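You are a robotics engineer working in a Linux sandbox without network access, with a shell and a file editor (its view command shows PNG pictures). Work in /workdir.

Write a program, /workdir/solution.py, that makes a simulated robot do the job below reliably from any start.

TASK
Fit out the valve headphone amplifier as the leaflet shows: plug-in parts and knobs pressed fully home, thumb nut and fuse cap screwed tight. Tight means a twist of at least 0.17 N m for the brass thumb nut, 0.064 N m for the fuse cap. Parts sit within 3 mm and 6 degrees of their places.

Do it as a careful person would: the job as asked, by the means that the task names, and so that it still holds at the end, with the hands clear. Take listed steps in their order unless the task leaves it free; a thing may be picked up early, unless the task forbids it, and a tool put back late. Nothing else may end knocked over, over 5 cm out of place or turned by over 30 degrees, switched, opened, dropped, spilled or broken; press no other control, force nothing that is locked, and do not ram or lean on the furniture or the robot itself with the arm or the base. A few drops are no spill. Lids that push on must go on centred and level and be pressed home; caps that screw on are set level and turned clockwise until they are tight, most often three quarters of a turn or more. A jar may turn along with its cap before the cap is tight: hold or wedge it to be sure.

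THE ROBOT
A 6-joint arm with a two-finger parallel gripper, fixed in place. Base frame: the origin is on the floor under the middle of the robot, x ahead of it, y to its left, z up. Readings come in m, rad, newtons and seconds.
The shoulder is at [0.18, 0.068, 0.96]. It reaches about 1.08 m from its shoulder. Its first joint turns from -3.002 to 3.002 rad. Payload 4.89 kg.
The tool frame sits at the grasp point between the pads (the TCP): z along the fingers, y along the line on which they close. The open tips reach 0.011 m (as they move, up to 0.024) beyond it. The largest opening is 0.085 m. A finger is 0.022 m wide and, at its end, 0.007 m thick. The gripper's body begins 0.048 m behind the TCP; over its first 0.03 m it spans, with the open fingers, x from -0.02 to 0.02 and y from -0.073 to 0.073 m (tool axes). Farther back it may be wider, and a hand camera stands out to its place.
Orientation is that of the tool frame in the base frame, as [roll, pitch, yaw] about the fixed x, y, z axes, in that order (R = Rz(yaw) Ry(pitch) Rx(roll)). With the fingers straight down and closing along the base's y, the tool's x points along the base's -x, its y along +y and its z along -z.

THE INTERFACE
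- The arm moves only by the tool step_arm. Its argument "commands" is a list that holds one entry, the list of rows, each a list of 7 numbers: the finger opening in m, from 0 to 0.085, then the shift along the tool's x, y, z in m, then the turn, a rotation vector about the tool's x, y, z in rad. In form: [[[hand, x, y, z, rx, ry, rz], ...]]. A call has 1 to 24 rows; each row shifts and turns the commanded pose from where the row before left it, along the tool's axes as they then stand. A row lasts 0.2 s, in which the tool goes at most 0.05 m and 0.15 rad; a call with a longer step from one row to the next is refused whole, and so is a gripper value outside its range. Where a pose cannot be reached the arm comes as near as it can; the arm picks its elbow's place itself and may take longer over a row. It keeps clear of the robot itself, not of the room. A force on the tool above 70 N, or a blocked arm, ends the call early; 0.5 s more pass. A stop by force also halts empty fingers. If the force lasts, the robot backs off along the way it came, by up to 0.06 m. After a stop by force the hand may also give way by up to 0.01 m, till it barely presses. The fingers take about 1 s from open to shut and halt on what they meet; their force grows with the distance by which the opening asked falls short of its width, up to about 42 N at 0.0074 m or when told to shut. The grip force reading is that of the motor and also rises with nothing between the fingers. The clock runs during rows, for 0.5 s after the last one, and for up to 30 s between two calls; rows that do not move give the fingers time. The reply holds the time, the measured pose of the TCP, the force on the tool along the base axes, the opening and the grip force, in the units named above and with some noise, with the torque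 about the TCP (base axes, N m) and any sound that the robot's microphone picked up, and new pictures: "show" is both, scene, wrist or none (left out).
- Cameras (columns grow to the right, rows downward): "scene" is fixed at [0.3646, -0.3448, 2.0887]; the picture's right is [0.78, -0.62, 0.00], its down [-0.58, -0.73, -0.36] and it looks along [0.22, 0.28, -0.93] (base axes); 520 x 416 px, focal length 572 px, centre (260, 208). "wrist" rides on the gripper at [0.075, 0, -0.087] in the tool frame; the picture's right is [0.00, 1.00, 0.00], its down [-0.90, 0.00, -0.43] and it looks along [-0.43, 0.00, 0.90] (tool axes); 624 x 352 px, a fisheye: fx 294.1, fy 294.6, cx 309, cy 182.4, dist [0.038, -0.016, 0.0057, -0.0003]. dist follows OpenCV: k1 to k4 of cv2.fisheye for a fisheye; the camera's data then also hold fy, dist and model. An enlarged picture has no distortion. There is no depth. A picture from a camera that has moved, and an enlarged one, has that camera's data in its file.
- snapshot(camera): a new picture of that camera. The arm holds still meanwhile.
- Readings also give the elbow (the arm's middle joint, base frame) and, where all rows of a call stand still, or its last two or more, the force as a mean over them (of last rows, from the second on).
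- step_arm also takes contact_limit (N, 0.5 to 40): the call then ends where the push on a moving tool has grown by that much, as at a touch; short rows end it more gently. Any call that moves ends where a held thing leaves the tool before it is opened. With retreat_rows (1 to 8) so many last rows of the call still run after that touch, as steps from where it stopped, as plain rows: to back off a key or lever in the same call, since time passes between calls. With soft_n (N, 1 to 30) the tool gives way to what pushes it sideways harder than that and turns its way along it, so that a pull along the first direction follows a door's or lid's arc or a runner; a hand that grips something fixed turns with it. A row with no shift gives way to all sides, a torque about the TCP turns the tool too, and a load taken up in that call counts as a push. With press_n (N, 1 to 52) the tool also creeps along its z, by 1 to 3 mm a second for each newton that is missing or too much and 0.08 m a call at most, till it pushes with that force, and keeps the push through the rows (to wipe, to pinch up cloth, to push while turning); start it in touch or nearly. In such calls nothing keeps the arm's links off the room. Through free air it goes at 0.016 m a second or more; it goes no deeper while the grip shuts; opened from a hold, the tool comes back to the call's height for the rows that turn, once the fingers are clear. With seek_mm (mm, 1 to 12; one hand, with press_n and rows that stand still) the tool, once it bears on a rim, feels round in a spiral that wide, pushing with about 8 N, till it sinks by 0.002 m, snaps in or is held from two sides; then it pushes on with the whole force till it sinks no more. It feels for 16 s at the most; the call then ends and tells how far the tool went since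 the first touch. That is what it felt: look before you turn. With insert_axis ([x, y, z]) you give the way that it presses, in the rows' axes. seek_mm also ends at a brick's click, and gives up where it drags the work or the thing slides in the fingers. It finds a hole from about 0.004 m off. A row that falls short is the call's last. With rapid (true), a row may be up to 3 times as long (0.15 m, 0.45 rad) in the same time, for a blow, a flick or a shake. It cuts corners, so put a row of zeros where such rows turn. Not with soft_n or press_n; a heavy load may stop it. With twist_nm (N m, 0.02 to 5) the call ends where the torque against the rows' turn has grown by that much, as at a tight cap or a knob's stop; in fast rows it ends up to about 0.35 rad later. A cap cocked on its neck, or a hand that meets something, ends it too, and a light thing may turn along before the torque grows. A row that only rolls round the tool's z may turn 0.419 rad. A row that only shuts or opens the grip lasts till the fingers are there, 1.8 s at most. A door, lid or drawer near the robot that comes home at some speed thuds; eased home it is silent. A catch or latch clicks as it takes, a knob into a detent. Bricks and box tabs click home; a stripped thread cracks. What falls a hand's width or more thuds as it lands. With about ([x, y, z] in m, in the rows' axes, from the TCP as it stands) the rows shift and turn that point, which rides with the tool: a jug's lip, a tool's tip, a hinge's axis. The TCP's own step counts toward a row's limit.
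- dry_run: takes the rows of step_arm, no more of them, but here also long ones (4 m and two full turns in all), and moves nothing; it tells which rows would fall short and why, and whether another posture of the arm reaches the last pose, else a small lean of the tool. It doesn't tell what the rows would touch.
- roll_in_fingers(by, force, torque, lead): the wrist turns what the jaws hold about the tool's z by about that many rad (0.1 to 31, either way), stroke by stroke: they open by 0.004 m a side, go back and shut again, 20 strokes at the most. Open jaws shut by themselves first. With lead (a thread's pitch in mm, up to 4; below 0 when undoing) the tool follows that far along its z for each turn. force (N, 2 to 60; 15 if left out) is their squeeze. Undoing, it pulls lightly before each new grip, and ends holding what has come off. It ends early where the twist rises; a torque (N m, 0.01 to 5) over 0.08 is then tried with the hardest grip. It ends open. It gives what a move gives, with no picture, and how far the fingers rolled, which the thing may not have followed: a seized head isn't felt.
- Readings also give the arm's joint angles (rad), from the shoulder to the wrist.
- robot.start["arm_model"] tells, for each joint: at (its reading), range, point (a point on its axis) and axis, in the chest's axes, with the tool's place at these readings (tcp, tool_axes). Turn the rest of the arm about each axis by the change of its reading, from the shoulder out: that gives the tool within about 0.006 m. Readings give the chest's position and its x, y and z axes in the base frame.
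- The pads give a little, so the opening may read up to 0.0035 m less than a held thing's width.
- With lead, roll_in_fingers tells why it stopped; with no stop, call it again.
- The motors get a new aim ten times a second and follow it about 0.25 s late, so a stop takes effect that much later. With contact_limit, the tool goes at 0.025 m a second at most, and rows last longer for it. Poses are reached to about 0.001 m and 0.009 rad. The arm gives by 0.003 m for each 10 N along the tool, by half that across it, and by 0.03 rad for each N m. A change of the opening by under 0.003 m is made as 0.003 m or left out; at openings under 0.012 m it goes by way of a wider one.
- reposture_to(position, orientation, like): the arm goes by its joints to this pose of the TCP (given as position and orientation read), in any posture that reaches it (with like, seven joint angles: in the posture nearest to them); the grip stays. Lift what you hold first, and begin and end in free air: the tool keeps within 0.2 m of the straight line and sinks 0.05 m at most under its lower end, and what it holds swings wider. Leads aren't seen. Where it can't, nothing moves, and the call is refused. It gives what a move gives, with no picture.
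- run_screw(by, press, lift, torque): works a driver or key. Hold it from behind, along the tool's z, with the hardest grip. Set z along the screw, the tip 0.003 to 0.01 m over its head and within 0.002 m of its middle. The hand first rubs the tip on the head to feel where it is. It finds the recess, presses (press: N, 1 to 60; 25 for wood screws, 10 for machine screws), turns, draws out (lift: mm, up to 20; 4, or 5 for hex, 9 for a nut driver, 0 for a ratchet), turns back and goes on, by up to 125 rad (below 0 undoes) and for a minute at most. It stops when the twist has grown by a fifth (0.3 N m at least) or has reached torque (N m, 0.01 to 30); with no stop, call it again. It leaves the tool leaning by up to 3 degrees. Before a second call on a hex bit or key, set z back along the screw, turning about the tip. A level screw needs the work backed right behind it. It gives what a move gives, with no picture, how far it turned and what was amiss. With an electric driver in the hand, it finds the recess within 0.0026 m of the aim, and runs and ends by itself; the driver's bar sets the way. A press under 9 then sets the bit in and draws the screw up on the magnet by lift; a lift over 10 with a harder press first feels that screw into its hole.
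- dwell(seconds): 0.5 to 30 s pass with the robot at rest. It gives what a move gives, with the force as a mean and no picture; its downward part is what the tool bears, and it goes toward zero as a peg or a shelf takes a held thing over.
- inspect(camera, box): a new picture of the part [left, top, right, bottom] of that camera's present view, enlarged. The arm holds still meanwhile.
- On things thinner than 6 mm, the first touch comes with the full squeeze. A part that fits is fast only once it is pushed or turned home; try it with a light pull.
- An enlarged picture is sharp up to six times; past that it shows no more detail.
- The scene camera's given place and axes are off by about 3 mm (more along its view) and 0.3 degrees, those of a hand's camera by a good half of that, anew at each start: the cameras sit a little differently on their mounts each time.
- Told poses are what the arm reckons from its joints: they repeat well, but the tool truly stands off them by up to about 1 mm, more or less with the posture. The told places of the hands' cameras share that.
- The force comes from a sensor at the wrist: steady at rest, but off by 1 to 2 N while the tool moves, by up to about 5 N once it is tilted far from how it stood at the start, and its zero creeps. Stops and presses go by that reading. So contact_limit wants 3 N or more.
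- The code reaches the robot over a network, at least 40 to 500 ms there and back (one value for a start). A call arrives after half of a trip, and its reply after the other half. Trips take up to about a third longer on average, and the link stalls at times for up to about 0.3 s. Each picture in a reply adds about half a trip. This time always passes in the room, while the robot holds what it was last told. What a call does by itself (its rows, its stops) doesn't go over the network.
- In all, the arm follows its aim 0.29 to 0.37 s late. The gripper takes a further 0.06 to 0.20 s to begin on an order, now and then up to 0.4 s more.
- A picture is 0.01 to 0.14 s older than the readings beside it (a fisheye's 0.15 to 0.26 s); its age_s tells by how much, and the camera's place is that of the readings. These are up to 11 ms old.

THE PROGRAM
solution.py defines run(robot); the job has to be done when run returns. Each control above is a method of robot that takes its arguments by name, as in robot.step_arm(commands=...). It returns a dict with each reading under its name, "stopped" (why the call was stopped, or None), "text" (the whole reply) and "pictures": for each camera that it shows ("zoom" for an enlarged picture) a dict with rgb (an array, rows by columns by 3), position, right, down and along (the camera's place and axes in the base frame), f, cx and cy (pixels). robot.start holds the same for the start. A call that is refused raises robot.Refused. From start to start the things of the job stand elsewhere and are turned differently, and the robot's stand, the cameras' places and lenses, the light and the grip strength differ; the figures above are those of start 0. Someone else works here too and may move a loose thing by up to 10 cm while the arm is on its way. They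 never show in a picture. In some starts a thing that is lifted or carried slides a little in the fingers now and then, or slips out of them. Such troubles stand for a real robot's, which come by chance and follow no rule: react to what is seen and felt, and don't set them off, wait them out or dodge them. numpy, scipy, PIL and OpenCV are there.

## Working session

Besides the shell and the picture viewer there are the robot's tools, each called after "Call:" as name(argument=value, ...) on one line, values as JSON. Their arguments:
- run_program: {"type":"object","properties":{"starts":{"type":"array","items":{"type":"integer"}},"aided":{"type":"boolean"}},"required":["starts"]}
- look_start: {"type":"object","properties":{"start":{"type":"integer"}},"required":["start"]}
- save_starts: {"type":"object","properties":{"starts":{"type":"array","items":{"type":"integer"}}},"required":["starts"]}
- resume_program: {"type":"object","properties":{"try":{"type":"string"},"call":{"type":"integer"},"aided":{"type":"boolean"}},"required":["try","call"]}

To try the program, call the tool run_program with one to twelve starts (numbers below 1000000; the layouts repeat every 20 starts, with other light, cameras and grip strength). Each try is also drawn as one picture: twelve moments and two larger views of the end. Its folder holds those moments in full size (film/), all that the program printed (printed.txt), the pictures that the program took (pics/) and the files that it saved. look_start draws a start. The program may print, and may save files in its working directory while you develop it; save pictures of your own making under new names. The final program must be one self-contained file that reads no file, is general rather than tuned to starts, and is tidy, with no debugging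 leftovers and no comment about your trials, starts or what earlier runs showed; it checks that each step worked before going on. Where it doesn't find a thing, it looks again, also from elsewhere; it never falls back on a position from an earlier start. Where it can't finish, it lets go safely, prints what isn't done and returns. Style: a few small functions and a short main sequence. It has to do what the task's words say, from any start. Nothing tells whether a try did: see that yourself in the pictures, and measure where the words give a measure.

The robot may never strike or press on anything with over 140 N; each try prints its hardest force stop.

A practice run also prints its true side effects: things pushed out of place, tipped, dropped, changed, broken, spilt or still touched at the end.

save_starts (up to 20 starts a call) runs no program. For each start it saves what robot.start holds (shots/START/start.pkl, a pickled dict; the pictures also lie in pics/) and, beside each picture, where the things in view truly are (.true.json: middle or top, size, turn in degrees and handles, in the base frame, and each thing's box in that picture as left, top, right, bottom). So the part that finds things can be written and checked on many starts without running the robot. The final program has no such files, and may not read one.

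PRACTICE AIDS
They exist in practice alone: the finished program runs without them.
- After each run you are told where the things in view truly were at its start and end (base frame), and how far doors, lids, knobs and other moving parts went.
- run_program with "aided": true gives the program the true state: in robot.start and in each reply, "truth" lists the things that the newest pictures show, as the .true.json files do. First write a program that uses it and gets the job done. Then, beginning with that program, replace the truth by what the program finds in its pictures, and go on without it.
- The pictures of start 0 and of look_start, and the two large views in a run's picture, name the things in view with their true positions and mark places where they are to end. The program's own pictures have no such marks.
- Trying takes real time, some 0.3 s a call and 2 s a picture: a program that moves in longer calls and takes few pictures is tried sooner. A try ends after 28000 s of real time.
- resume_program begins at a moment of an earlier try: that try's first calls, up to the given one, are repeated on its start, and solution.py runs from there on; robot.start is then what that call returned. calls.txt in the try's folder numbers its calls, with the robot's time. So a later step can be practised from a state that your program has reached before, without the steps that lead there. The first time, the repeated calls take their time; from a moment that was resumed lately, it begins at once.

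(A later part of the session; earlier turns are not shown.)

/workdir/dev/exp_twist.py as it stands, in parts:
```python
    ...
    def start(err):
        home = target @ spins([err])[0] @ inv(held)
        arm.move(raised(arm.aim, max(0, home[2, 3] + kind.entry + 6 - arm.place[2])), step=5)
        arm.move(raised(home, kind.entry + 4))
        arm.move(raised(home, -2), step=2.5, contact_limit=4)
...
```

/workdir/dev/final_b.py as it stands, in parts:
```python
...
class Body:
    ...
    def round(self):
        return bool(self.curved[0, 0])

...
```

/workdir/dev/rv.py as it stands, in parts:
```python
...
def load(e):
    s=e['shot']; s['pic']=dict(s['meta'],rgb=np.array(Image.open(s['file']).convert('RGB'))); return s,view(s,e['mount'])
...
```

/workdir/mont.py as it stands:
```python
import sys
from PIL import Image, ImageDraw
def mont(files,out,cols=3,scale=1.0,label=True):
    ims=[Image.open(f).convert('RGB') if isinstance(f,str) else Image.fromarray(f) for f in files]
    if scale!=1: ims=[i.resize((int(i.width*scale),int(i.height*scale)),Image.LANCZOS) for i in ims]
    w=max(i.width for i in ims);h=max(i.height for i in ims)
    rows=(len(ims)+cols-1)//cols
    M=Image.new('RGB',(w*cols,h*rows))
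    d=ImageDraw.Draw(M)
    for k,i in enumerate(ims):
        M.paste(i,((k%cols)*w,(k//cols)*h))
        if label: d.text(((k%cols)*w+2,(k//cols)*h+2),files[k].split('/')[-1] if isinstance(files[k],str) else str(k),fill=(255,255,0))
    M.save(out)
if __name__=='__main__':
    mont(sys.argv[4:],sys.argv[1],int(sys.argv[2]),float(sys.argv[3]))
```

Call:
run_program(starts=[230,231,232,233,234,235,236,237,238,239])

```text
start 230: the program ran to its end; ended at 975 s after 313 calls; force stops 0; side effects: none; picture: runs/042_start230/film.png
truly, at the start (base frame, m): amplifier chassis middle [0.4, -0.614, 0.797], turned -140.0 degrees; valve screen middle [0.271, -0.429, 0.778], turned -128.0 degrees; valve screen middle [0.221, -0.575, 0.778], turned -47.0 degrees; transformer cover middle [0.422, -0.284, 0.766], turned 163.0 degrees; large valve middle [0.573, -0.516, 0.815], turned -135.0 degrees; small valve middle [0.53, -0.474, 0.796], turned -135.0 degrees; capacitor middle [0.489, -0.433, 0.791], turned -135.0 degrees; control knob middle [0.28, -0.501, 0.749], turned 85.0 degrees; large valve middle [0.269, -0.82, 0.815], turned -135.0 degrees; small valve middle [0.226, -0.778, 0.796], turned -135.0 degrees; capacitor middle [0.185, -0.737, 0.791], turned -135.0 degrees; control knob middle [0.181, -0.655, 0.749], turned -124.0 degrees; brass thumb nut middle [0.221, -0.465, 0.747], turned 102.0 degrees; fuse cap middle [0.202, -0.891, 0.752], turned -36.0 degrees; jack adapter middle [0.145, -0.697, 0.77], turned -135.0 degrees; fir tree middle [0.049, -0.764, 0.772], turned -135.0 degrees
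truly, at the end (base frame, m): amplifier chassis middle [0.4, -0.614, 0.797], turned -140.0 degrees; valve screen middle [0.478, -0.538, 0.828], turned -162.0 degrees; valve screen middle [0.313, -0.678, 0.828], turned -67.0 degrees; transformer cover middle [0.432, -0.653, 0.816], turned 130.0 degrees; large valve middle [0.512, -0.592, 0.846], turned -140.0 degrees; small valve middle [0.478, -0.538, 0.828], turned 130.0 degrees; capacitor middle [0.359, -0.647, 0.822], turned -140.0 degrees; control knob middle [0.408, -0.527, 0.803], turned 109.0 degrees; large valve middle [0.36, -0.721, 0.846], turned -140.0 degrees; small valve middle [0.313, -0.678, 0.828], turned 130.0 degrees; capacitor middle [0.439, -0.579, 0.822], turned -140.0 degrees; control knob middle [0.313, -0.607, 0.803], turned -69.0 degrees; brass thumb nut middle [0.433, -0.652, 0.85], turned 149.0 degrees; fuse cap middle [0.391, -0.604, 0.816], turned 82.0 degrees; jack adapter middle [0.359, -0.566, 0.818], turned -110.0 degrees; amplifier leaflet middle [0.541, -0.792, 0.873], turned -133.0 degrees

start 231: the program ran to its end; ended at 1008 s after 320 calls; force stops 0; side effects: none; picture: runs/042_start231/film.png
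truly, at the start (base frame, m): amplifier chassis middle [0.516, -0.565, 0.797], turned -127.0 degrees; valve screen middle [0.351, -0.526, 0.778], turned 121.0 degrees; valve screen middle [0.275, -0.479, 0.778], turned 71.0 degrees; transformer cover middle [0.758, -0.347, 0.766], turned -55.0 degrees; large valve middle [0.714, -0.445, 0.815], turned -135.0 degrees; small valve middle [0.672, -0.403, 0.796], turned -135.0 degrees; capacitor middle [0.615, -0.357, 0.786], turned 158.0 degrees; control knob middle [0.687, -0.481, 0.749], turned 138.0 degrees; large valve middle [0.41, -0.75, 0.815], turned -135.0 degrees; small valve middle [0.368, -0.707, 0.796], turned -135.0 degrees; capacitor middle [0.327, -0.666, 0.791], turned -135.0 degrees; control knob middle [0.304, -0.57, 0.749], turned 174.0 degrees; brass thumb nut middle [0.489, -0.392, 0.747], turned 52.0 degrees; fuse cap middle [0.371, -0.781, 0.752], turned 56.0 degrees; jack adapter middle [0.286, -0.626, 0.77], turned -135.0 degrees; pillar middle [0.152, -0.753, 0.83], turned -135.0 degrees
truly, at the end (base frame, m): amplifier chassis middle [0.516, -0.565, 0.797], turned -127.0 degrees; valve screen middle [0.575, -0.473, 0.828], turned 99.0 degrees; valve screen middle [0.446, -0.647, 0.828], turned 50.0 degrees; transformer cover middle [0.556, -0.595, 0.816], turned -127.0 degrees; large valve middle [0.62, -0.518, 0.846], turned -127.0 degrees; small valve middle [0.575, -0.474, 0.828], turned 143.0 degrees; capacitor middle [0.484, -0.605, 0.822], turned -127.0 degrees; control knob middle [0.43, -0.578, 0.803], turned -124.0 degrees; large valve middle [0.501, -0.678, 0.846], turned -127.0 degrees; small valve middle [0.446, -0.647, 0.828], turned 143.0 degrees; capacitor middle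 [0.546, -0.522, 0.822], turned -127.0 degrees; control knob middle [0.504, -0.478, 0.803], turned -103.0 degrees; brass thumb nut middle [0.557, -0.595, 0.85], turned 32.0 degrees; fuse cap middle [0.505, -0.557, 0.816], turned 142.0 degrees; jack adapter middle [0.465, -0.527, 0.818], turned -112.0 degrees; amplifier leaflet middle [0.646, -0.754, 0.873], turned -134.0 degrees

start 232: the program ran to its end; ended at 913 s after 314 calls; force stops 0; side effects: none; picture: runs/042_start232/film.png
truly, at the start (base frame, m): amplifier chassis middle [0.479, -0.676, 0.797], turned 48.0 degrees; valve screen middle [0.647, -0.406, 0.778], turned 111.0 degrees; valve screen middle [0.785, -0.524, 0.778], turned -161.0 degrees; transformer cover middle [0.454, -0.421, 0.766], turned 119.0 degrees; fuse middle [0.555, -0.428, 0.778], turned -135.0 degrees; large valve middle [0.679, -0.552, 0.815], turned -135.0 degrees; small valve middle [0.636, -0.509, 0.796], turned -135.0 degrees; capacitor middle [0.595, -0.468, 0.791], turned -135.0 degrees; control knob middle [0.275, -0.671, 0.749], turned 64.0 degrees; large valve middle [0.375, -0.856, 0.815], turned -135.0 degrees; small valve middle [0.332, -0.813, 0.796], turned -135.0 degrees; capacitor middle [0.291, -0.772, 0.791], turned -135.0 degrees; control knob middle [0.308, -0.525, 0.749], turned -111.0 degrees; brass thumb nut middle [0.188, -0.753, 0.747], turned -79.0 degrees; fuse cap middle [0.369, -0.59, 0.752], turned 121.0 degrees; jack adapter middle [0.251, -0.732, 0.77], turned -135.0 degrees
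truly, at the end (base frame, m): amplifier chassis middle [0.479, -0.676, 0.797], turned 48.0 degrees; valve screen middle [0.412, -0.761, 0.828], turned 54.0 degrees; valve screen middle [0.557, -0.602, 0.828], turned 127.0 degrees; transformer cover middle [0.442, -0.643, 0.816], turned 138.0 degrees; large valve middle [0.371, -0.714, 0.846], turned -132.0 degrees; small valve middle [0.412, -0.762, 0.828], turned 138.0 degrees; capacitor middle [0.445, -0.716, 0.822], turned -132.0 degrees; control knob middle [0.566, -0.672, 0.803], turned 83.0 degrees; large valve middle [0.505, -0.565, 0.846], turned -132.0 degrees; small valve middle [0.557, -0.602, 0.828], turned 138.0 degrees; capacitor middle [0.515, -0.639, 0.822], turned -132.0 degrees; control knob middle [0.483, -0.764, 0.803], turned -78.0 degrees; brass thumb nut middle [0.442, -0.643, 0.85], turned -25.0 degrees; fuse cap middle [0.489, -0.686, 0.816], turned 129.0 degrees; jack adapter middle [0.526, -0.719, 0.818], turned -103.0 degrees; amplifier leaflet middle [0.58, -0.886, 0.873], turned -136.0 degrees

start 233: the program ran to its end; ended at 1125 s after 373 calls; force stops 0; side effects: none; picture: runs/042_start233/film.png
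truly, at the start (base frame, m): amplifier chassis middle [0.585, 0.508, 0.797], turned -41.0 degrees; valve screen middle [0.37, 0.424, 0.778], turned 89.0 degrees; valve screen middle [0.558, 0.824, 0.778], turned -44.0 degrees; transformer cover middle [0.28, 0.528, 0.766], turned 10.0 degrees; fuse middle [0.357, 0.555, 0.778], turned -45.0 degrees; large valve middle [0.481, 0.679, 0.815], turned -45.0 degrees; small valve middle [0.438, 0.636, 0.796], turned -45.0 degrees; capacitor middle [0.409, 0.603, 0.786], turned -14.0 degrees; control knob middle [0.506, 0.334, 0.749], turned 42.0 degrees; large valve middle [0.785, 0.375, 0.815], turned -45.0 degrees; small valve middle [0.742, 0.332, 0.796], turned -45.0 degrees; capacitor middle [0.701, 0.291, 0.791], turned -45.0 degrees; control knob middle [0.681, 0.341, 0.749], turned 125.0 degrees; brass thumb nut middle [0.394, 0.481, 0.747], turned 86.0 degrees; fuse cap middle [0.393, 0.349, 0.752], turned -59.0 degrees; jack adapter middle [0.661, 0.251, 0.77], turned -45.0 degrees
truly, at the end (base frame, m): amplifier chassis middle [0.585, 0.508, 0.797], turned -41.0 degrees; valve screen middle [0.498, 0.574, 0.828], turned 48.0 degrees; valve screen middle [0.66, 0.431, 0.828], turned -115.0 degrees; transformer cover middle [0.618, 0.546, 0.816], turned 49.0 degrees; large valve middle [0.547, 0.616, 0.846], turned -41.0 degrees; small valve middle [0.499, 0.573, 0.828], turned -131.0 degrees; capacitor middle [0.623, 0.472, 0.822], turned -41.0 degrees; control knob middle [0.498, 0.502, 0.803], turned 61.0 degrees; large valve middle [0.697, 0.484, 0.846], turned -41.0 degrees; small valve middle [0.661, 0.431, 0.828], turned -131.0 degrees; capacitor middle [0.545, 0.541, 0.822], turned -41.0 degrees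; control knob middle [0.591, 0.421, 0.803], turned -171.0 degrees; brass thumb nut middle [0.618, 0.546, 0.85], turned 39.0 degrees; fuse cap middle [0.576, 0.498, 0.816], turned -84.0 degrees; jack adapter middle [0.543, 0.46, 0.818], turned -27.0 degrees; amplifier leaflet middle [0.783, 0.627, 0.873], turned -45.0 degrees
transformer cover: it sits askew in the fingers

start 234: the program ran to its end; ended at 972 s after 314 calls; force stops 0; side effects: none; picture: runs/042_start234/film.png
truly, at the start (base frame, m): amplifier chassis middle [0.427, -0.548, 0.797], turned -138.0 degrees; valve screen middle [0.381, -0.405, 0.778], turned 158.0 degrees; valve screen middle [0.596, -0.303, 0.778], turned 170.0 degrees; transformer cover middle [0.515, -0.21, 0.766], turned -157.0 degrees; fuse middle [0.52, -0.322, 0.778], turned -135.0 degrees; large valve middle [0.643, -0.445, 0.815], turned -135.0 degrees; small valve middle [0.601, -0.403, 0.796], turned -135.0 degrees; capacitor middle [0.56, -0.362, 0.791], turned -135.0 degrees; control knob middle [0.313, -0.426, 0.749], turned 61.0 degrees; large valve middle [0.339, -0.75, 0.815], turned -135.0 degrees; small valve middle [0.297, -0.707, 0.796], turned -135.0 degrees; capacitor middle [0.256, -0.666, 0.791], turned -135.0 degrees; control knob middle [0.43, -0.259, 0.749], turned -56.0 degrees; brass thumb nut middle [0.144, -0.578, 0.747], turned 159.0 degrees; fuse cap middle [0.358, -0.842, 0.752], turned 64.0 degrees; jack adapter middle [0.216, -0.626, 0.77], turned -135.0 degrees
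truly, at the end (base frame, m): amplifier chassis middle [0.426, -0.547, 0.797], turned -138.0 degrees; valve screen middle [0.501, -0.469, 0.828], turned 121.0 degrees; valve screen middle [0.341, -0.614, 0.828], turned 107.0 degrees; transformer cover middle [0.46, -0.585, 0.816], turned -138.0 degrees; large valve middle [0.537, -0.521, 0.846], turned -138.0 degrees; small valve middle [0.501, -0.469, 0.828], turned 132.0 degrees; capacitor middle [0.387, -0.581, 0.822], turned -138.0 degrees; control knob middle [0.431, -0.46, 0.803], turned 88.0 degrees; large valve middle [0.39, -0.656, 0.846], turned -138.0 degrees; small valve middle [0.341, -0.614, 0.828], turned 132.0 degrees; capacitor middle [0.463, -0.511, 0.822], turned -138.0 degrees; control knob middle [0.339, -0.543, 0.803], turned -88.0 degrees; brass thumb nut middle [0.46, -0.584, 0.85], turned 158.0 degrees; fuse cap middle [0.417, -0.537, 0.816], turned 140.0 degrees; jack adapter middle [0.383, -0.5, 0.818], turned -108.0 degrees; amplifier leaflet middle [0.68, -0.635, 0.873], turned -131.0 degrees

start 235: the program ran to its end; ended at 978 s after 321 calls; force stops 0; side effects: none; picture: runs/042_start235/film.png
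truly, at the start (base frame, m): amplifier chassis middle [0.712, 0.135, 0.797], turned -88.0 degrees; valve screen middle [0.565, 0.195, 0.778], turned 79.0 degrees; valve screen middle [0.512, 0.314, 0.778], turned 42.0 degrees; transformer cover middle [0.513, 0.432, 0.766], turned -140.0 degrees; fuse middle [0.595, 0.39, 0.778], turned -90.0 degrees; large valve middle [0.77, 0.39, 0.815], turned -90.0 degrees; small valve middle [0.71, 0.39, 0.796], turned -90.0 degrees; capacitor middle [0.652, 0.379, 0.786], turned 91.0 degrees; control knob middle [0.692, 0.312, 0.749], turned -170.0 degrees; large valve middle [0.77, -0.04, 0.815], turned -90.0 degrees; small valve middle [0.71, -0.04, 0.796], turned -90.0 degrees; capacitor middle [0.652, -0.04, 0.791], turned -90.0 degrees; control knob middle [0.519, 0.018, 0.749], turned -167.0 degrees; brass thumb nut middle [0.568, 0.262, 0.747], turned 100.0 degrees; fuse cap middle [0.565, 0.144, 0.752], turned -49.0 degrees; jack adapter middle [0.595, -0.04, 0.77], turned -90.0 degrees
truly, at the end (base frame, m): amplifier chassis middle [0.712, 0.135, 0.797], turned -88.0 degrees; valve screen middle [0.708, 0.027, 0.828], turned 21.0 degrees; valve screen middle [0.701, 0.242, 0.828], turned 89.0 degrees; transformer cover middle [0.762, 0.137, 0.816], turned -178.0 degrees; large valve middle [0.771, 0.037, 0.846], turned -88.0 degrees; small valve middle [0.701, 0.242, 0.828], turned 2.0 degrees; capacitor middle [0.712, 0.083, 0.822], turned -88.0 degrees; control knob middle [0.652, 0.071, 0.803], turned -78.0 degrees; large valve middle [0.764, 0.236, 0.846], turned -88.0 degrees; small valve middle [0.708, 0.027, 0.828], turned -178.0 degrees; capacitor middle [0.708, 0.187, 0.822], turned -88.0 degrees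; control knob middle [0.648, 0.195, 0.803], turned -120.0 degrees; brass thumb nut middle [0.762, 0.136, 0.85], turned 125.0 degrees; fuse cap middle [0.698, 0.134, 0.816], turned 16.0 degrees; jack adapter middle [0.648, 0.133, 0.818], turned -88.0 degrees; amplifier leaflet middle [0.936, 0.185, 0.873], turned -89.0 degrees

start 236: the program ran to its end; ended at 982 s after 323 calls; force stops 0; side effects: none; picture: runs/042_start236/film.png
truly, at the start (base frame, m): amplifier chassis middle [0.366, 0.672, 0.797], turned -49.0 degrees; valve screen middle [0.224, 0.967, 0.778], turned 131.0 degrees; valve screen middle [0.323, 0.506, 0.778], turned -175.0 degrees; transformer cover middle [0.084, 0.836, 0.766], turned -171.0 degrees; large valve middle [0.269, 0.891, 0.815], turned -45.0 degrees; small valve middle [0.226, 0.849, 0.796], turned -45.0 degrees; capacitor middle [0.185, 0.808, 0.791], turned -45.0 degrees; control knob middle [0.097, 0.693, 0.749], turned -50.0 degrees; large valve middle [0.573, 0.587, 0.815], turned -45.0 degrees; small valve middle [0.53, 0.544, 0.796], turned -45.0 degrees; capacitor middle [0.489, 0.503, 0.791], turned -45.0 degrees; control knob middle [0.17, 0.598, 0.749], turned -31.0 degrees; brass thumb nut middle [0.262, 0.528, 0.747], turned -58.0 degrees; fuse cap middle [0.534, 0.451, 0.752], turned 82.0 degrees; jack adapter middle [0.449, 0.463, 0.77], turned -45.0 degrees; pillar middle [0.576, 0.329, 0.83], turned -45.0 degrees
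truly, at the end (base frame, m): amplifier chassis middle [0.366, 0.672, 0.797], turned -49.0 degrees; valve screen middle [0.431, 0.584, 0.828], turned 126.0 degrees; valve screen middle [0.29, 0.748, 0.828], turned -120.0 degrees; transformer cover middle [0.404, 0.703, 0.816], turned 131.0 degrees; large valve middle [0.473, 0.631, 0.846], turned -49.0 degrees; small valve middle [0.431, 0.584, 0.828], turned -49.0 degrees; capacitor middle [0.399, 0.631, 0.822], turned -49.0 degrees; control knob middle [0.279, 0.678, 0.803], turned -54.0 degrees; large valve middle [0.343, 0.783, 0.846], turned -49.0 degrees; small valve middle [0.29, 0.748, 0.828], turned 41.0 degrees; capacitor middle [0.331, 0.71, 0.822], turned -49.0 degrees; control knob middle [0.36, 0.584, 0.803], turned -51.0 degrees; brass thumb nut middle [0.404, 0.704, 0.85], turned -55.0 degrees; fuse cap middle [0.356, 0.662, 0.816], turned 172.0 degrees; jack adapter middle [0.318, 0.63, 0.818], turned -20.0 degrees; amplifier leaflet middle [0.526, 0.844, 0.873], turned -44.0 degrees

start 237: the program ran to its end; ended at 952 s after 321 calls; force stops 0; side effects: none; picture: runs/042_start237/film.png
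truly, at the start (base frame, m): amplifier chassis middle [0.479, -0.528, 0.797], turned -140.0 degrees; valve screen middle [0.655, -0.251, 0.778], turned 69.0 degrees; valve screen middle [0.463, -0.328, 0.778], turned 158.0 degrees; transformer cover middle [0.347, -0.439, 0.766], turned 122.0 degrees; large valve middle [0.679, -0.41, 0.815], turned -135.0 degrees; small valve middle [0.636, -0.368, 0.796], turned -135.0 degrees; capacitor middle [0.595, -0.327, 0.791], turned -135.0 degrees; control knob middle [0.207, -0.509, 0.749], turned 141.0 degrees; large valve middle [0.375, -0.714, 0.815], turned -135.0 degrees; small valve middle [0.332, -0.672, 0.796], turned -135.0 degrees; capacitor middle [0.298, -0.624, 0.786], turned -8.0 degrees; control knob middle [0.261, -0.454, 0.749], turned 105.0 degrees; brass thumb nut middle [0.465, -0.219, 0.747], turned -14.0 degrees; fuse cap middle [0.283, -0.529, 0.752], turned -104.0 degrees; jack adapter middle [0.251, -0.59, 0.77], turned -135.0 degrees; peg tier middle [0.668, -0.095, 0.756], turned -135.0 degrees
truly, at the end (base frame, m): amplifier chassis middle [0.479, -0.528, 0.797], turned -140.0 degrees; valve screen middle [0.391, -0.592, 0.828], turned -41.0 degrees; valve screen middle [0.556, -0.451, 0.828], turned 124.0 degrees; transformer cover middle [0.511, -0.566, 0.816], turned 130.0 degrees; large valve middle [0.591, -0.505, 0.846], turned -140.0 degrees; small valve middle [0.556, -0.452, 0.828], turned 130.0 degrees; capacitor middle [0.517, -0.493, 0.822], turned -140.0 degrees; control knob middle [0.486, -0.441, 0.803], turned -179.0 degrees; large valve middle [0.439, -0.635, 0.846], turned -140.0 degrees; small valve middle [0.392, -0.592, 0.828], turned 130.0 degrees; capacitor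 middle [0.438, -0.56, 0.822], turned -140.0 degrees; control knob middle [0.392, -0.521, 0.803], turned 101.0 degrees; brass thumb nut middle [0.511, -0.566, 0.85], turned -43.0 degrees; fuse cap middle [0.47, -0.517, 0.816], turned -92.0 degrees; jack adapter middle [0.438, -0.48, 0.818], turned -110.0 degrees; amplifier leaflet middle [0.621, -0.696, 0.873], turned -137.0 degrees

start 238: the program ran to its end; ended at 918 s after 314 calls; force stops 0; side effects: none; picture: runs/042_start238/film.png
truly, at the start (base frame, m): amplifier chassis middle [0.542, -0.63, 0.797], turned -137.0 degrees; valve screen middle [0.538, -0.382, 0.778], turned 69.0 degrees; valve screen middle [0.624, -0.261, 0.778], turned 55.0 degrees; transformer cover middle [0.568, -0.298, 0.766], turned -129.0 degrees; large valve middle [0.714, -0.516, 0.815], turned -135.0 degrees; small valve middle [0.672, -0.474, 0.796], turned -135.0 degrees; capacitor middle [0.631, -0.433, 0.791], turned -135.0 degrees; control knob middle [0.779, -0.436, 0.749], turned 171.0 degrees; large valve middle [0.41, -0.82, 0.815], turned -135.0 degrees; small valve middle [0.368, -0.778, 0.796], turned -135.0 degrees; capacitor middle [0.327, -0.737, 0.791], turned -135.0 degrees; control knob middle [0.389, -0.581, 0.749], turned -163.0 degrees; brass thumb nut middle [0.409, -0.442, 0.747], turned 180.0 degrees; fuse cap middle [0.444, -0.542, 0.752], turned 100.0 degrees; jack adapter middle [0.286, -0.697, 0.77], turned -135.0 degrees; fir tree middle [0.191, -0.764, 0.772], turned -135.0 degrees
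truly, at the end (base frame, m): amplifier chassis middle [0.542, -0.63, 0.797], turned -137.0 degrees; valve screen middle [0.615, -0.55, 0.828], turned 8.0 degrees; valve screen middle [0.458, -0.698, 0.828], turned -66.0 degrees; transformer cover middle [0.577, -0.666, 0.816], turned -47.0 degrees; large valve middle [0.653, -0.602, 0.846], turned -137.0 degrees; small valve middle [0.616, -0.55, 0.828], turned 133.0 degrees; capacitor middle [0.503, -0.664, 0.822], turned -137.0 degrees; control knob middle [0.455, -0.627, 0.803], turned 79.0 degrees; large valve middle [0.507, -0.739, 0.846], turned -137.0 degrees; small valve middle [0.458, -0.698, 0.828], turned 133.0 degrees; capacitor middle [0.579, -0.593, 0.822], turned -137.0 degrees; control knob middle [0.545, -0.542, 0.803], turned -149.0 degrees; brass thumb nut middle [0.577, -0.666, 0.85], turned 171.0 degrees; fuse cap middle [0.533, -0.62, 0.816], turned 101.0 degrees; jack adapter middle [0.499, -0.583, 0.818], turned -106.0 degrees; amplifier leaflet middle [0.685, -0.783, 0.873], turned -136.0 degrees

start 239: the program ran to its end; ended at 977 s after 313 calls; force stops 0; side effects: none; picture: runs/042_start239/film.png
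truly, at the start (base frame, m): amplifier chassis middle [0.773, -0.058, 0.797], turned -85.0 degrees; valve screen middle [0.574, -0.157, 0.778], turned -53.0 degrees; valve screen middle [0.721, 0.229, 0.778], turned -139.0 degrees; transformer cover middle [0.547, 0.033, 0.766], turned -84.0 degrees; fuse middle [0.645, 0.14, 0.778], turned -90.0 degrees; large valve middle [0.82, 0.14, 0.815], turned -90.0 degrees; small valve middle [0.76, 0.14, 0.796], turned -90.0 degrees; capacitor middle [0.702, 0.14, 0.791], turned -90.0 degrees; control knob middle [0.55, -0.272, 0.749], turned -157.0 degrees; large valve middle [0.82, -0.29, 0.815], turned -90.0 degrees; small valve middle [0.76, -0.29, 0.796], turned -90.0 degrees; capacitor middle [0.702, -0.29, 0.791], turned -90.0 degrees; control knob middle [0.832, -0.393, 0.749], turned -63.0 degrees; brass thumb nut middle [0.623, -0.086, 0.747], turned 2.0 degrees; fuse cap middle [0.571, -0.089, 0.752], turned -135.0 degrees; jack adapter middle [0.645, -0.29, 0.77], turned -90.0 degrees
truly, at the end (base frame, m): amplifier chassis middle [0.774, -0.058, 0.797], turned -85.0 degrees; valve screen middle [0.757, 0.049, 0.828], turned -64.0 degrees; valve screen middle [0.774, -0.166, 0.828], turned 166.0 degrees; transformer cover middle [0.824, -0.054, 0.816], turned -85.0 degrees; large valve middle [0.82, 0.046, 0.846], turned -85.0 degrees; small valve middle [0.757, 0.049, 0.828], turned -175.0 degrees; capacitor middle [0.776, -0.11, 0.822], turned -85.0 degrees; control knob middle [0.707, -0.001, 0.803], turned -107.0 degrees; large valve middle [0.837, -0.153, 0.846], turned -85.0 degrees; small valve middle [0.775, -0.166, 0.828], turned -175.0 degrees; capacitor middle [0.767, -0.006, 0.822],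 turned -85.0 degrees; control knob middle [0.717, -0.125, 0.803], turned 17.0 degrees; brass thumb nut middle [0.823, -0.054, 0.85], turned -34.0 degrees; fuse cap middle [0.76, -0.059, 0.816], turned -67.0 degrees; jack adapter middle [0.71, -0.063, 0.818], turned -56.0 degrees; amplifier leaflet middle [0.991, -0.064, 0.873], turned -90.0 degrees
```

```bash
cd /workdir; ls runs/042_start233 runs/042_start233/film; ls runs/042_start233/pics/*.png | sed -n 1,45p | xargs -n1 basename | tr '\n' ' '; cat dev/fin.py
```

```text
runs/042_start233:
calls.txt
film
film.png
pics
printed.txt
solution.py

runs/042_start233/film:
00_0s.png
01_31s.png
02_86s.png
03_115s.png
04_146s.png
05_244s.png
06_370s.png
07_497s.png
08_640s.png
09_793s.png
10_928s.png
11_1125s.png
000_scene.png 000_wrist.png 002_zoom.png 005_zoom.png 007_zoom.png 009_zoom.png 012_zoom.png 014_zoom.png 017_zoom.png 019_zoom.png 023_zoom.png 026_zoom.png 028_zoom.png 031_zoom.png 034_zoom.png 043_zoom.png 056_zoom.png 058_zoom.png 060_zoom.png 063_zoom.png 065_zoom.png 067_zoom.png 070_zoom.png 073_zoom.png 077_zoom.png 079_zoom.png 081_zoom.png 085_zoom.png 087_zoom.png 089_zoom.png 093_zoom.png 102_zoom.png 103_zoom.png 110_zoom.png 112_zoom.png 120_zoom.png 121_zoom.png 140_zoom.png 142_zoom.png 149_zoom.png 150_zoom.png 157_zoom.png 159_zoom.png 166_zoom.png 167_zoom.png from rv import *
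def final(run):
    log=pickle.load(open(f'/workdir/runs/{run}/log.pkl','rb')); T={}
    for n,kw,r in log:
        if n!='note' and truth_of(r): last=truth_of(r)
    ch=[t for t in last if t['name']=='amplifier chassis'][0]; B=body_of(ch).pose
    out=[]
    for t in last:
        n=NAMES.get(t['name'],t['name'])
        if n in KIND:
            p=C.put(np.linalg.inv(B),1000*np.array(t['centre'])); k=KIND[n]; b=C.Body(k.solids,np.eye(4)); m=(b.top+(b.centre-b.half)[:,2].min())/2
            d=min((p-np.array(q)-m*C.UP for q in k.places),key=np.linalg.norm)
            out.append('%s %s t%d y%d'%(n[:3]+n[-3:],d.round(1),t['tilt'],(t['yaw']-ch['yaw']+45)%90-45))
    print(run,'; '.join(out))
if __name__=='__main__':
    for r in sys.argv[1:]: final(r)
```

View /workdir/runs/042_start233/film.png

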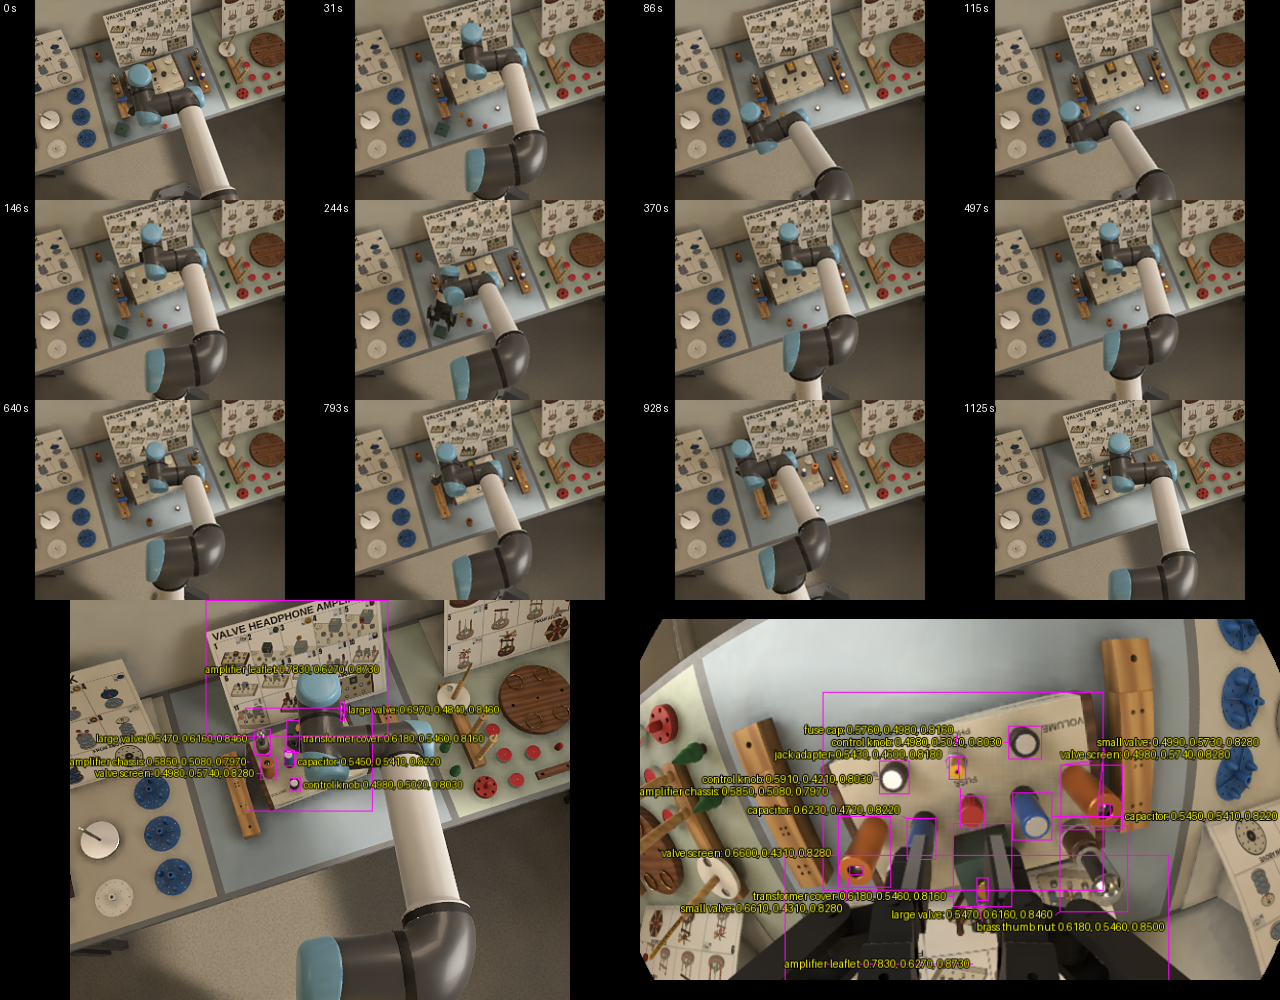

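```bash
cd /workdir/runs/042_start233/pics; python3 /workdir/mont.py /tmp/m233.png 4 0.55 026_zoom.png 028_zoom.png 034_zoom.png 043_zoom.png 085_zoom.png 093_zoom.png 102_zoom.png 110_zoom.png; sed -n 18,48p ../calls.txt | awk '{printf "%s:%s:%s ", $1,$2,$4}'
```

```text
18:32.0:step_arm 19:32.2:inspect 20:67.4:step_arm 21:67.5:inspect 22:70.8:step_arm 23:70.9:inspect 24:74.2:step_arm 25:74.3:inspect 26:86.2:step_arm 27:86.3:inspect 28:87.9:step_arm 29:90.6:step_arm 30:92.8:step_arm 31:94.5:step_arm 32:100.8:step_arm 33:102.0:step_arm 34:102.2:inspect 35:108.5:step_arm 36:109.8:step_arm 37:111.2:step_arm 38:112.9:step_arm 39:114.7:step_arm 40:116.2:step_arm 41:117.6:step_arm 42:118.8:step_arm 43:121.1:step_arm 44:121.3:inspect 45:123.5:step_arm 46:123.7:inspect 47:125.9:step_arm 48:126.0:inspect 
```

View /tmp/m233.png

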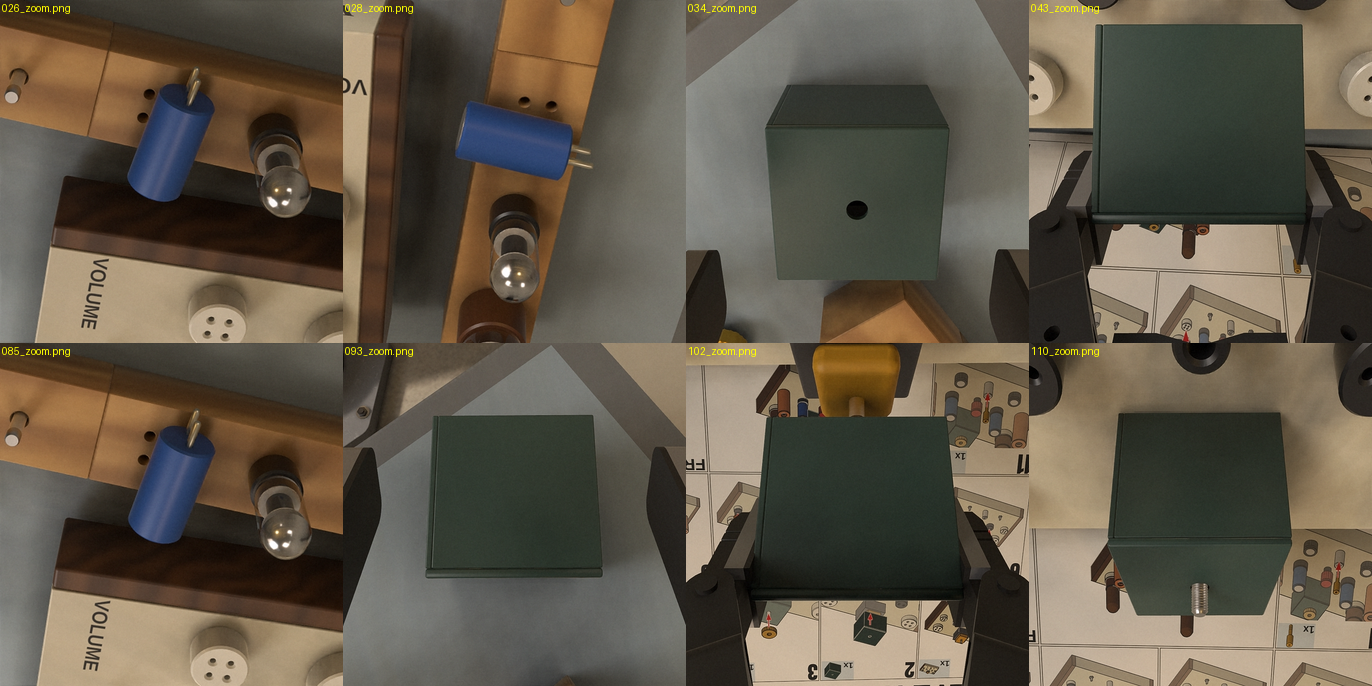

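```bash
cd /workdir; cat > dev/exp_cover.py <<'E'


def run(robot):
    def state(r):
        t = [t for t in r["truth"] if t["name"] == "transformer cover"]
        return [(np.round(1000 * (np.array(t["centre"]) - r["position"]), 1).tolist(), t["tilt"], t["yaw"]) for t in t]
    def show(tag, r):
        print(tag, "t", r["t"] if "t" in r else None, "z", r["position"], r["orientation"], "F", r["wrist_force"], "M", r["moment"], "w", r["grip_width"], r["grip_force"], r.get("heard", ""), state(r))
    r = robot.step_arm(commands=[[[0, 0, 0, 0, 0, 0, 0]]], show="wrist")
    show("now", r)
    for k in range(8):
        r = robot.step_arm(commands=[[[0, 0, 0, -0.02, 0, 0, 0]]], show="wrist")
        show("up", r)
E
cat dev/final_b.py dev/exp_cover.py > solution.py
```

```text
(no output)
```

Call:
resume_program(try="042_start233", call=31, aided=true)

```text
start 233: the program ran to its end; ended at 104 s after 9 calls; force stops 0; side effects: am cover is still touched; picture: runs/043_start233/film.png
truly, at the start (base frame, m): amplifier chassis middle [0.585, 0.508, 0.797], turned -41.0 degrees; valve screen middle [0.37, 0.424, 0.778], turned 89.0 degrees; valve screen middle [0.558, 0.824, 0.778], turned -44.0 degrees; transformer cover middle [0.28, 0.528, 0.766], turned 10.0 degrees; fuse middle [0.357, 0.555, 0.778], turned -45.0 degrees; large valve middle [0.481, 0.679, 0.815], turned -45.0 degrees; small valve middle [0.438, 0.636, 0.796], turned -45.0 degrees; capacitor middle [0.409, 0.603, 0.786], turned -14.0 degrees; control knob middle [0.506, 0.334, 0.749], turned 42.0 degrees; large valve middle [0.785, 0.375, 0.815], turned -45.0 degrees; small valve middle [0.742, 0.332, 0.796], turned -45.0 degrees; capacitor middle [0.701,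 0.291, 0.791], turned -45.0 degrees; control knob middle [0.681, 0.341, 0.749], turned 125.0 degrees; brass thumb nut middle [0.394, 0.481, 0.747], turned 86.0 degrees; fuse cap middle [0.393, 0.349, 0.752], turned -59.0 degrees; jack adapter middle [0.661, 0.251, 0.77], turned -45.0 degrees
truly, at the end (base frame, m): amplifier chassis middle [0.585, 0.508, 0.797], turned -41.0 degrees; valve screen middle [0.37, 0.424, 0.778], turned 89.0 degrees; valve screen middle [0.558, 0.824, 0.778], turned -44.0 degrees; transformer cover middle [0.279, 0.527, 0.927], turned 10.0 degrees; large valve middle [0.481, 0.679, 0.815], turned -45.0 degrees; small valve middle [0.438, 0.636, 0.796], turned -45.0 degrees; capacitor middle [0.409, 0.603, 0.786], turned -14.0 degrees; control knob middle [0.506, 0.334, 0.749], turned 42.0 degrees; large valve middle [0.785, 0.375, 0.815], turned -45.0 degrees; small valve middle [0.742, 0.332, 0.796], turned -45.0 degrees; capacitor middle [0.701, 0.291, 0.791], turned -45.0 degrees; control knob middle [0.681, 0.341, 0.749], turned 125.0 degrees; fuse cap middle [0.393, 0.349, 0.752], turned -59.0 degrees; jack adapter middle [0.661, 0.251, 0.77], turned -45.0 degrees; peg tier middle [0.166, 0.668, 0.756], turned -45.0 degrees; peg tier middle [0.247, 0.75, 0.756], turned -20.0 degrees
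now t 95.5 z [0.28, 0.5273, 0.7984] [-3.14, -0.002, -2.967] F [-0.3, -0.1, 0.5] M [-0.03, -0.06, -0.02] w 0.056 30.8  [([-1.0, -0.3, -31.4], 0, 10.0)]
up t 96.5 z [0.2802, 0.5278, 0.8184] [-3.14, -0.002, -2.967] F [-0.2, 0.1, -1.2] M [-0.02, -0.03, -0.01] w 0.056 30.7  [([-1.2, -0.8, -31.4], 0, 10.0)]
up t 97.6 z [0.2797, 0.5273, 0.8388] [-3.14, -0.002, -2.967] F [0.4, 0.1, -0.9] M [0.0, 0.05, -0.01] w 0.056 30.1  [([-0.7, -0.3, -31.8], 0, 10.0)]
up t 98.6 z [0.2798, 0.5275, 0.8584] [-3.14, -0.002, -2.967] F [-0.3, 0.2, -1.1] M [-0.01, -0.03, 0.01] w 0.056 30.9  [([-0.8, -0.5, -31.4], 0, 10.0)]
up t 99.6 z [0.2798, 0.5273, 0.8783] [-3.14, -0.002, -2.967] F [-0.2, 0.4, -1.0] M [-0.06, -0.03, -0.03] w 0.056 30.5  [([-0.8, -0.3, -31.3], 0, 10.0)]
up t 100.7 z [0.2799, 0.5274, 0.8983] [-3.14, -0.002, -2.967] F [0.1, 0.1, -1.1] M [0.02, 0.0, -0.02] w 0.056 30.3  [([-0.9, -0.4, -31.3], 0, 10.0)]
up t 101.7 z [0.28, 0.5274, 0.9182] [-3.14, -0.002, -2.967] F [-0.1, 0.0, -1.2] M [0.02, 0.0, -0.01] w 0.056 30.6  [([-1.0, -0.4, -31.2], 0, 10.0)]
up t 102.7 z [0.2797, 0.5273, 0.9382] [-3.14, -0.002, -2.967] F [0.0, 0.5, -0.9] M [-0.06, -0.01, -0.01] w 0.056 31.1  [([-0.7, -0.3, -32.2], 0, 10.0)]
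up t 103.8 z [0.2799, 0.5275, 0.9585] [-3.14, -0.002, -2.967] F [-0.1, 0.4, -1.3] M [-0.05, -0.02, 0.0] w 0.056 30.9  [([-0.9, -0.5, -31.5], 0, 10.0)]
```

```bash
cd /workdir; cp dev/final_b.py solution.py; ls runs/$(ls -t runs | head -1)/pics
```

```text
041_wrist.json
041_wrist.png
042_wrist.json
042_wrist.png
043_wrist.json
043_wrist.png
044_wrist.json
044_wrist.png
046_wrist.json
046_wrist.png
047_wrist.json
047_wrist.png
048_wrist.json
048_wrist.png
049_wrist.json
049_wrist.png
050_wrist.json
050_wrist.png
```

```bash
cd /workdir; cat > dev/t41.py <<'E'
import glob,pickle,numpy as np
np.set_printoptions(precision=1,suppress=True)
n=0;runs=0
for f in sorted(glob.glob('/workdir/runs/*/log.pkl')):
    try: log=pickle.load(open(f,'rb'))
    except Exception as e: continue
    runs+=1; out=[]
    for e in log:
        if e[0]=='note' and e[1]=='hand' and 'seen' in e[2] and 'held' in e[2]:
            n+=1
            d=(e[2]['seen']-e[2]['held'])[:3,3]
            if np.linalg.norm(d)>3 or e[2].get('after',1)<0.55: out.append('%s %s %.2f'%(e[2]['name'],d,e[2].get('after',-1)))
        if e[0]=='note' and e[1]=='trouble': out.append('TROUBLE '+e[2]['name']+' '+e[2]['what'])
    if out: print(f.split('/')[-2],'; '.join(out)[:400])
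print(runs,n)
E
python3 dev/t41.py | tail -70
cat > dev/exp_cover.py <<'E'


def run(robot):
    r = robot.snapshot(camera="wrist")
    print(robot.start["text"][:600])
    print([t for t in r["truth"] if t["name"] == "transformer cover"])
E
cat dev/final_b.py dev/exp_cover.py > solution.py
```

```text
011_start40 transformer cover [0.  0.  5.5] 0.87; TROUBLE transformer cover the chassis is not where it was; TROUBLE transformer cover it is not where it was; TROUBLE transformer cover it is not where it was
011_start42 TROUBLE transformer cover the chassis is not where it was; TROUBLE transformer cover it is not to be found or not to be reached; TROUBLE transformer cover it is not to be found or not to be reached
012_start40 fuse [-5.7  0.   4.6] 0.87; large valve [-1.8  0.   3.4] 0.76; large valve [-2.1 -0.   3.6] 0.73; TROUBLE jack adapter it is not where it was; TROUBLE jack adapter it is not where it was
012_start42 thumb nut [-2.6 -0.   2.8] 0.67; fuse [-6.2  0.  11.3] 0.69; capacitor [-2.9  0.   5.4] 0.65; small valve [-5.  -0.   9.3] 0.68; large valve [-1.6  0.   5.5] 0.73; TROUBLE jack adapter it is not where it was; TROUBLE jack adapter it is not where it was
013_start41 capacitor [ 0.  -0.2  3.3] 0.90; knob [-0.  -0.2 -0.1] 0.50
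013_start43 valve screen [ 0.  -0.2  3.8] 0.87
013_start45 TROUBLE transformer cover the way is blocked; TROUBLE transformer cover it is not where it was
014_start48 valve screen [-0.  -0.3  3.4] 0.85
014_start49 large valve [ 0.   0.3 -3.9] 0.70
014_start54 capacitor [ 0.1 -0.   7.3] 0.85
014_start62 TROUBLE knob it is not in the fingers; knob [ 0.  -0.5  4.8] 0.87
015_start51 TROUBLE capacitor it is not where it was
015_start53 TROUBLE capacitor it is not where it was
015_start55 TROUBLE capacitor it does not go in; TROUBLE capacitor it is not where it was; TROUBLE capacitor it is not to be seen; TROUBLE capacitor it does not go in
015_start57 knob [ 0.  -0.2 -4.4] 0.79
015_start70 TROUBLE thumb nut it is not where it was; TROUBLE thumb nut the chassis is not where it was; TROUBLE thumb nut the chassis is not where it was; TROUBLE thumb nut the chassis is not where it was; TROUBLE thumb nut the chassis is not where it was; TROUBLE thumb nut the chassis is not where it was; TROUBLE thumb nut the chassis is not where it was; TROUBLE thumb nut the chassis is not where it was
015_start76 TROUBLE transformer cover it is not in the fingers; TROUBLE small valve it does not go in; TROUBLE small valve it does not go in; TROUBLE small valve it does not sit in its place; TROUBLE small valve it is not to be reached; TROUBLE small valve it is not to be reached; TROUBLE small valve it is not to be reached; TROUBLE small valve it is not to be reached
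015_start79 TROUBLE small valve it does not go in; TROUBLE small valve it does not go in; TROUBLE small valve it does not go in; TROUBLE small valve it does not go in; TROUBLE small valve it does not go in; small valve [-0.   0.   0.5] 0.51; TROUBLE small valve it is not to be seen; TROUBLE small valve it is not to be seen
016_start106 transformer cover [ 0.  -0.  11.7] 0.92
016_start113 TROUBLE small valve it does not go in; TROUBLE small valve it is not where it was; TROUBLE large valve it does not go in
016_start115 TROUBLE small valve it does not go in; TROUBLE small valve it is not to be reached; small valve [ 0.1  0.1 13.8] 0.84; TROUBLE small valve it does not go in; small valve [ 0.   0.  -6.9] 0.68; TROUBLE small valve it does not go in; TROUBLE small valve it is not to be reached; TROUBLE small valve it is not to be reached; TROUBLE small valve it is not to be reached
016_start116 valve screen [ 3.5 -0.   9.1] 0.91
016_start117 TROUBLE large valve it does not go in; TROUBLE large valve it is not where it was; large valve [ 0.  -0.   3.1] 0.68; large valve [ 0.  -0.   5.2] 0.77; TROUBLE large valve it does not go in; large valve [0.  0.  3.7] 0.71; TROUBLE large valve it does not go in; TROUBLE large valve it does not go in; large valve [0.  0.  3.3] 0.77; TROUBLE large valve it does not go in
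016_start119 TROUBLE fuse cap it is not where it was; large valve [-0.  -0.   4.3] 0.72; large valve [ 0.   0.  -4.8] 0.69
019_start131 capacitor [-2.8  0.   2.3] 0.79
019_start132 TROUBLE thumb nut it is not to be seen; TROUBLE thumb nut it is not to be seen; TROUBLE thumb nut it is not to be seen
019_start133 TROUBLE valve screen it is not to be reached; TROUBLE valve screen it is not to be reached; TROUBLE valve screen it is not to be reached; TROUBLE valve screen it is not to be reached; TROUBLE valve screen it is not to be reached; TROUBLE valve screen it is not to be reached; TROUBLE valve screen it is not to be reached
019_start134 TROUBLE fuse cap it is not to be reached; TROUBLE fuse cap it is not to be reached; TROUBLE fuse cap it is not to be reached; TROUBLE fuse cap it is not to be reached; TROUBLE fuse cap it is not to be reached; TROUBLE fuse cap it is not to be reached; TROUBLE fuse cap it is not to be reached; TROUBLE fuse cap it is not to be reached
019_start135 TROUBLE capacitor it is not where it was
019_start136 transformer cover [-0.   0.   5.7] 0.93
020_start140 TROUBLE fuse cap dropped; TROUBLE small valve dropped; TROUBLE knob dropped; TROUBLE jack adapter dropped
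020_start141 TROUBLE thumb nut dropped; TROUBLE thumb nut it is not to be reached; TROUBLE thumb nut it is not to be reached; TROUBLE thumb nut it is not to be seen; TROUBLE thumb nut it is not to be seen; TROUBLE thumb nut it is not to be reached; TROUBLE small valve dropped; TROUBLE valve screen dropped; TROUBLE large valve dropped; knob [ 0.  -0.  -3.8] 0.78
020_start142 TROUBLE fuse cap dropped; TROUBLE small valve dropped; TROUBLE knob dropped; TROUBLE jack adapter dropped; TROUBLE jack adapter it is not to be reached; TROUBLE jack adapter it is not to be reached; TROUBLE jack adapter it is not to be reached; TROUBLE jack adapter it is not to be reached; TROUBLE jack adapter it is not to be reached
020_start143 TROUBLE transformer cover stopped in row 21: the held thing left the tool; the commanded pose is now the measured one; TROUBLE transformer cover it is not to be seen; TROUBLE transformer cover it is not where it was; TROUBLE transformer cover it is not where it was; TROUBLE transformer cover it is not to be seen; TROUBLE transformer cover it is not where it was; TROUBLE thumb nut dropped; TROUBLE 
020_start144 TROUBLE thumb nut dropped; TROUBLE fuse dropped; TROUBLE fuse it is not where it was; TROUBLE fuse it is not where it was; TROUBLE fuse it is not in the fingers; TROUBLE fuse it is not where it was; TROUBLE fuse it is not to be reached; TROUBLE fuse cap dropped; TROUBLE small valve dropped; TROUBLE small valve it is not where it was; TROUBLE small valve it is not to be reached; small valve [-1.3 -
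020_start147 TROUBLE thumb nut dropped; TROUBLE fuse cap dropped; TROUBLE capacitor dropped; TROUBLE knob dropped
021_start145 TROUBLE transformer cover dropped; TROUBLE transformer cover dropped; TROUBLE transformer cover it is not to be reached; TROUBLE transformer cover it is not to be reached; TROUBLE transformer cover it is not to be reached; TROUBLE transformer cover it is not to be reached; TROUBLE transformer cover it is not to be reached; TROUBLE transformer cover it is not to be reached
021_start146 TROUBLE transformer cover dropped; TROUBLE transformer cover dropped; TROUBLE transformer cover it is not to be seen; TROUBLE transformer cover dropped
021_start148 TROUBLE transformer cover dropped; TROUBLE transformer cover it is not where it was; TROUBLE transformer cover it is not where it was; TROUBLE transformer cover it is not to be reached; TROUBLE transformer cover it is not where it was; TROUBLE transformer cover it is not where it was; TROUBLE transformer cover it is not where it was; TROUBLE transformer cover it is not where it was
021_start149 TROUBLE transformer cover dropped; TROUBLE transformer cover it is not to be seen; TROUBLE transformer cover it is not to be seen; TROUBLE transformer cover it is not to be seen; TROUBLE transformer cover it is not to be seen; TROUBLE transformer cover it is not to be seen; TROUBLE transformer cover it is not to be seen; TROUBLE transformer cover it is not to be seen
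021_start150 TROUBLE transformer cover dropped; TROUBLE transformer cover dropped; TROUBLE transformer cover dropped; TROUBLE transformer cover it is not to be seen; TROUBLE transformer cover it is not to be seen; TROUBLE transformer cover it is not to be seen; TROUBLE transformer cover it is not to be seen
021_start152 TROUBLE transformer cover dropped; TROUBLE transformer cover dropped; TROUBLE transformer cover it is not to be seen; TROUBLE transformer cover it is not to be seen; TROUBLE transformer cover it is not to be seen; TROUBLE transformer cover it is not to be seen; TROUBLE transformer cover it is not to be seen; TROUBLE transformer cover it is not to be seen
021_start154 TROUBLE transformer cover dropped; TROUBLE transformer cover it is not where it was; TROUBLE transformer cover it is not where it was; TROUBLE transformer cover dropped; TROUBLE transformer cover it is not to be seen; TROUBLE transformer cover it is not to be seen; TROUBLE transformer cover it is not to be seen; TROUBLE transformer cover it is not to be seen
021_start156 TROUBLE transformer cover dropped; TROUBLE transformer cover it is not to be seen; TROUBLE transformer cover it is not to be seen; TROUBLE transformer cover it is not to be seen; TROUBLE transformer cover it is not to be seen; TROUBLE transformer cover it is not to be seen; TROUBLE transformer cover it is not to be seen; TROUBLE transformer cover it is not to be seen
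022_start170 TROUBLE transformer cover it is not where it was; fuse cap [ 0.  -0.  -3.7] 0.78
022_start176 TROUBLE knob it is not where it was
023_start143 valve screen [-0.  -0.   3.4] 0.86; knob [ 0.  -0.  -3.7] 0.86
023_start160 thumb nut [-0.   0.  -3.4] 0.82
023_start45 transformer cover [ 0.  -0.   5.7] 0.29; TROUBLE transformer cover it sits askew in the fingers; large valve [ 0.   0.  15.7] 0.75
100 1465
```

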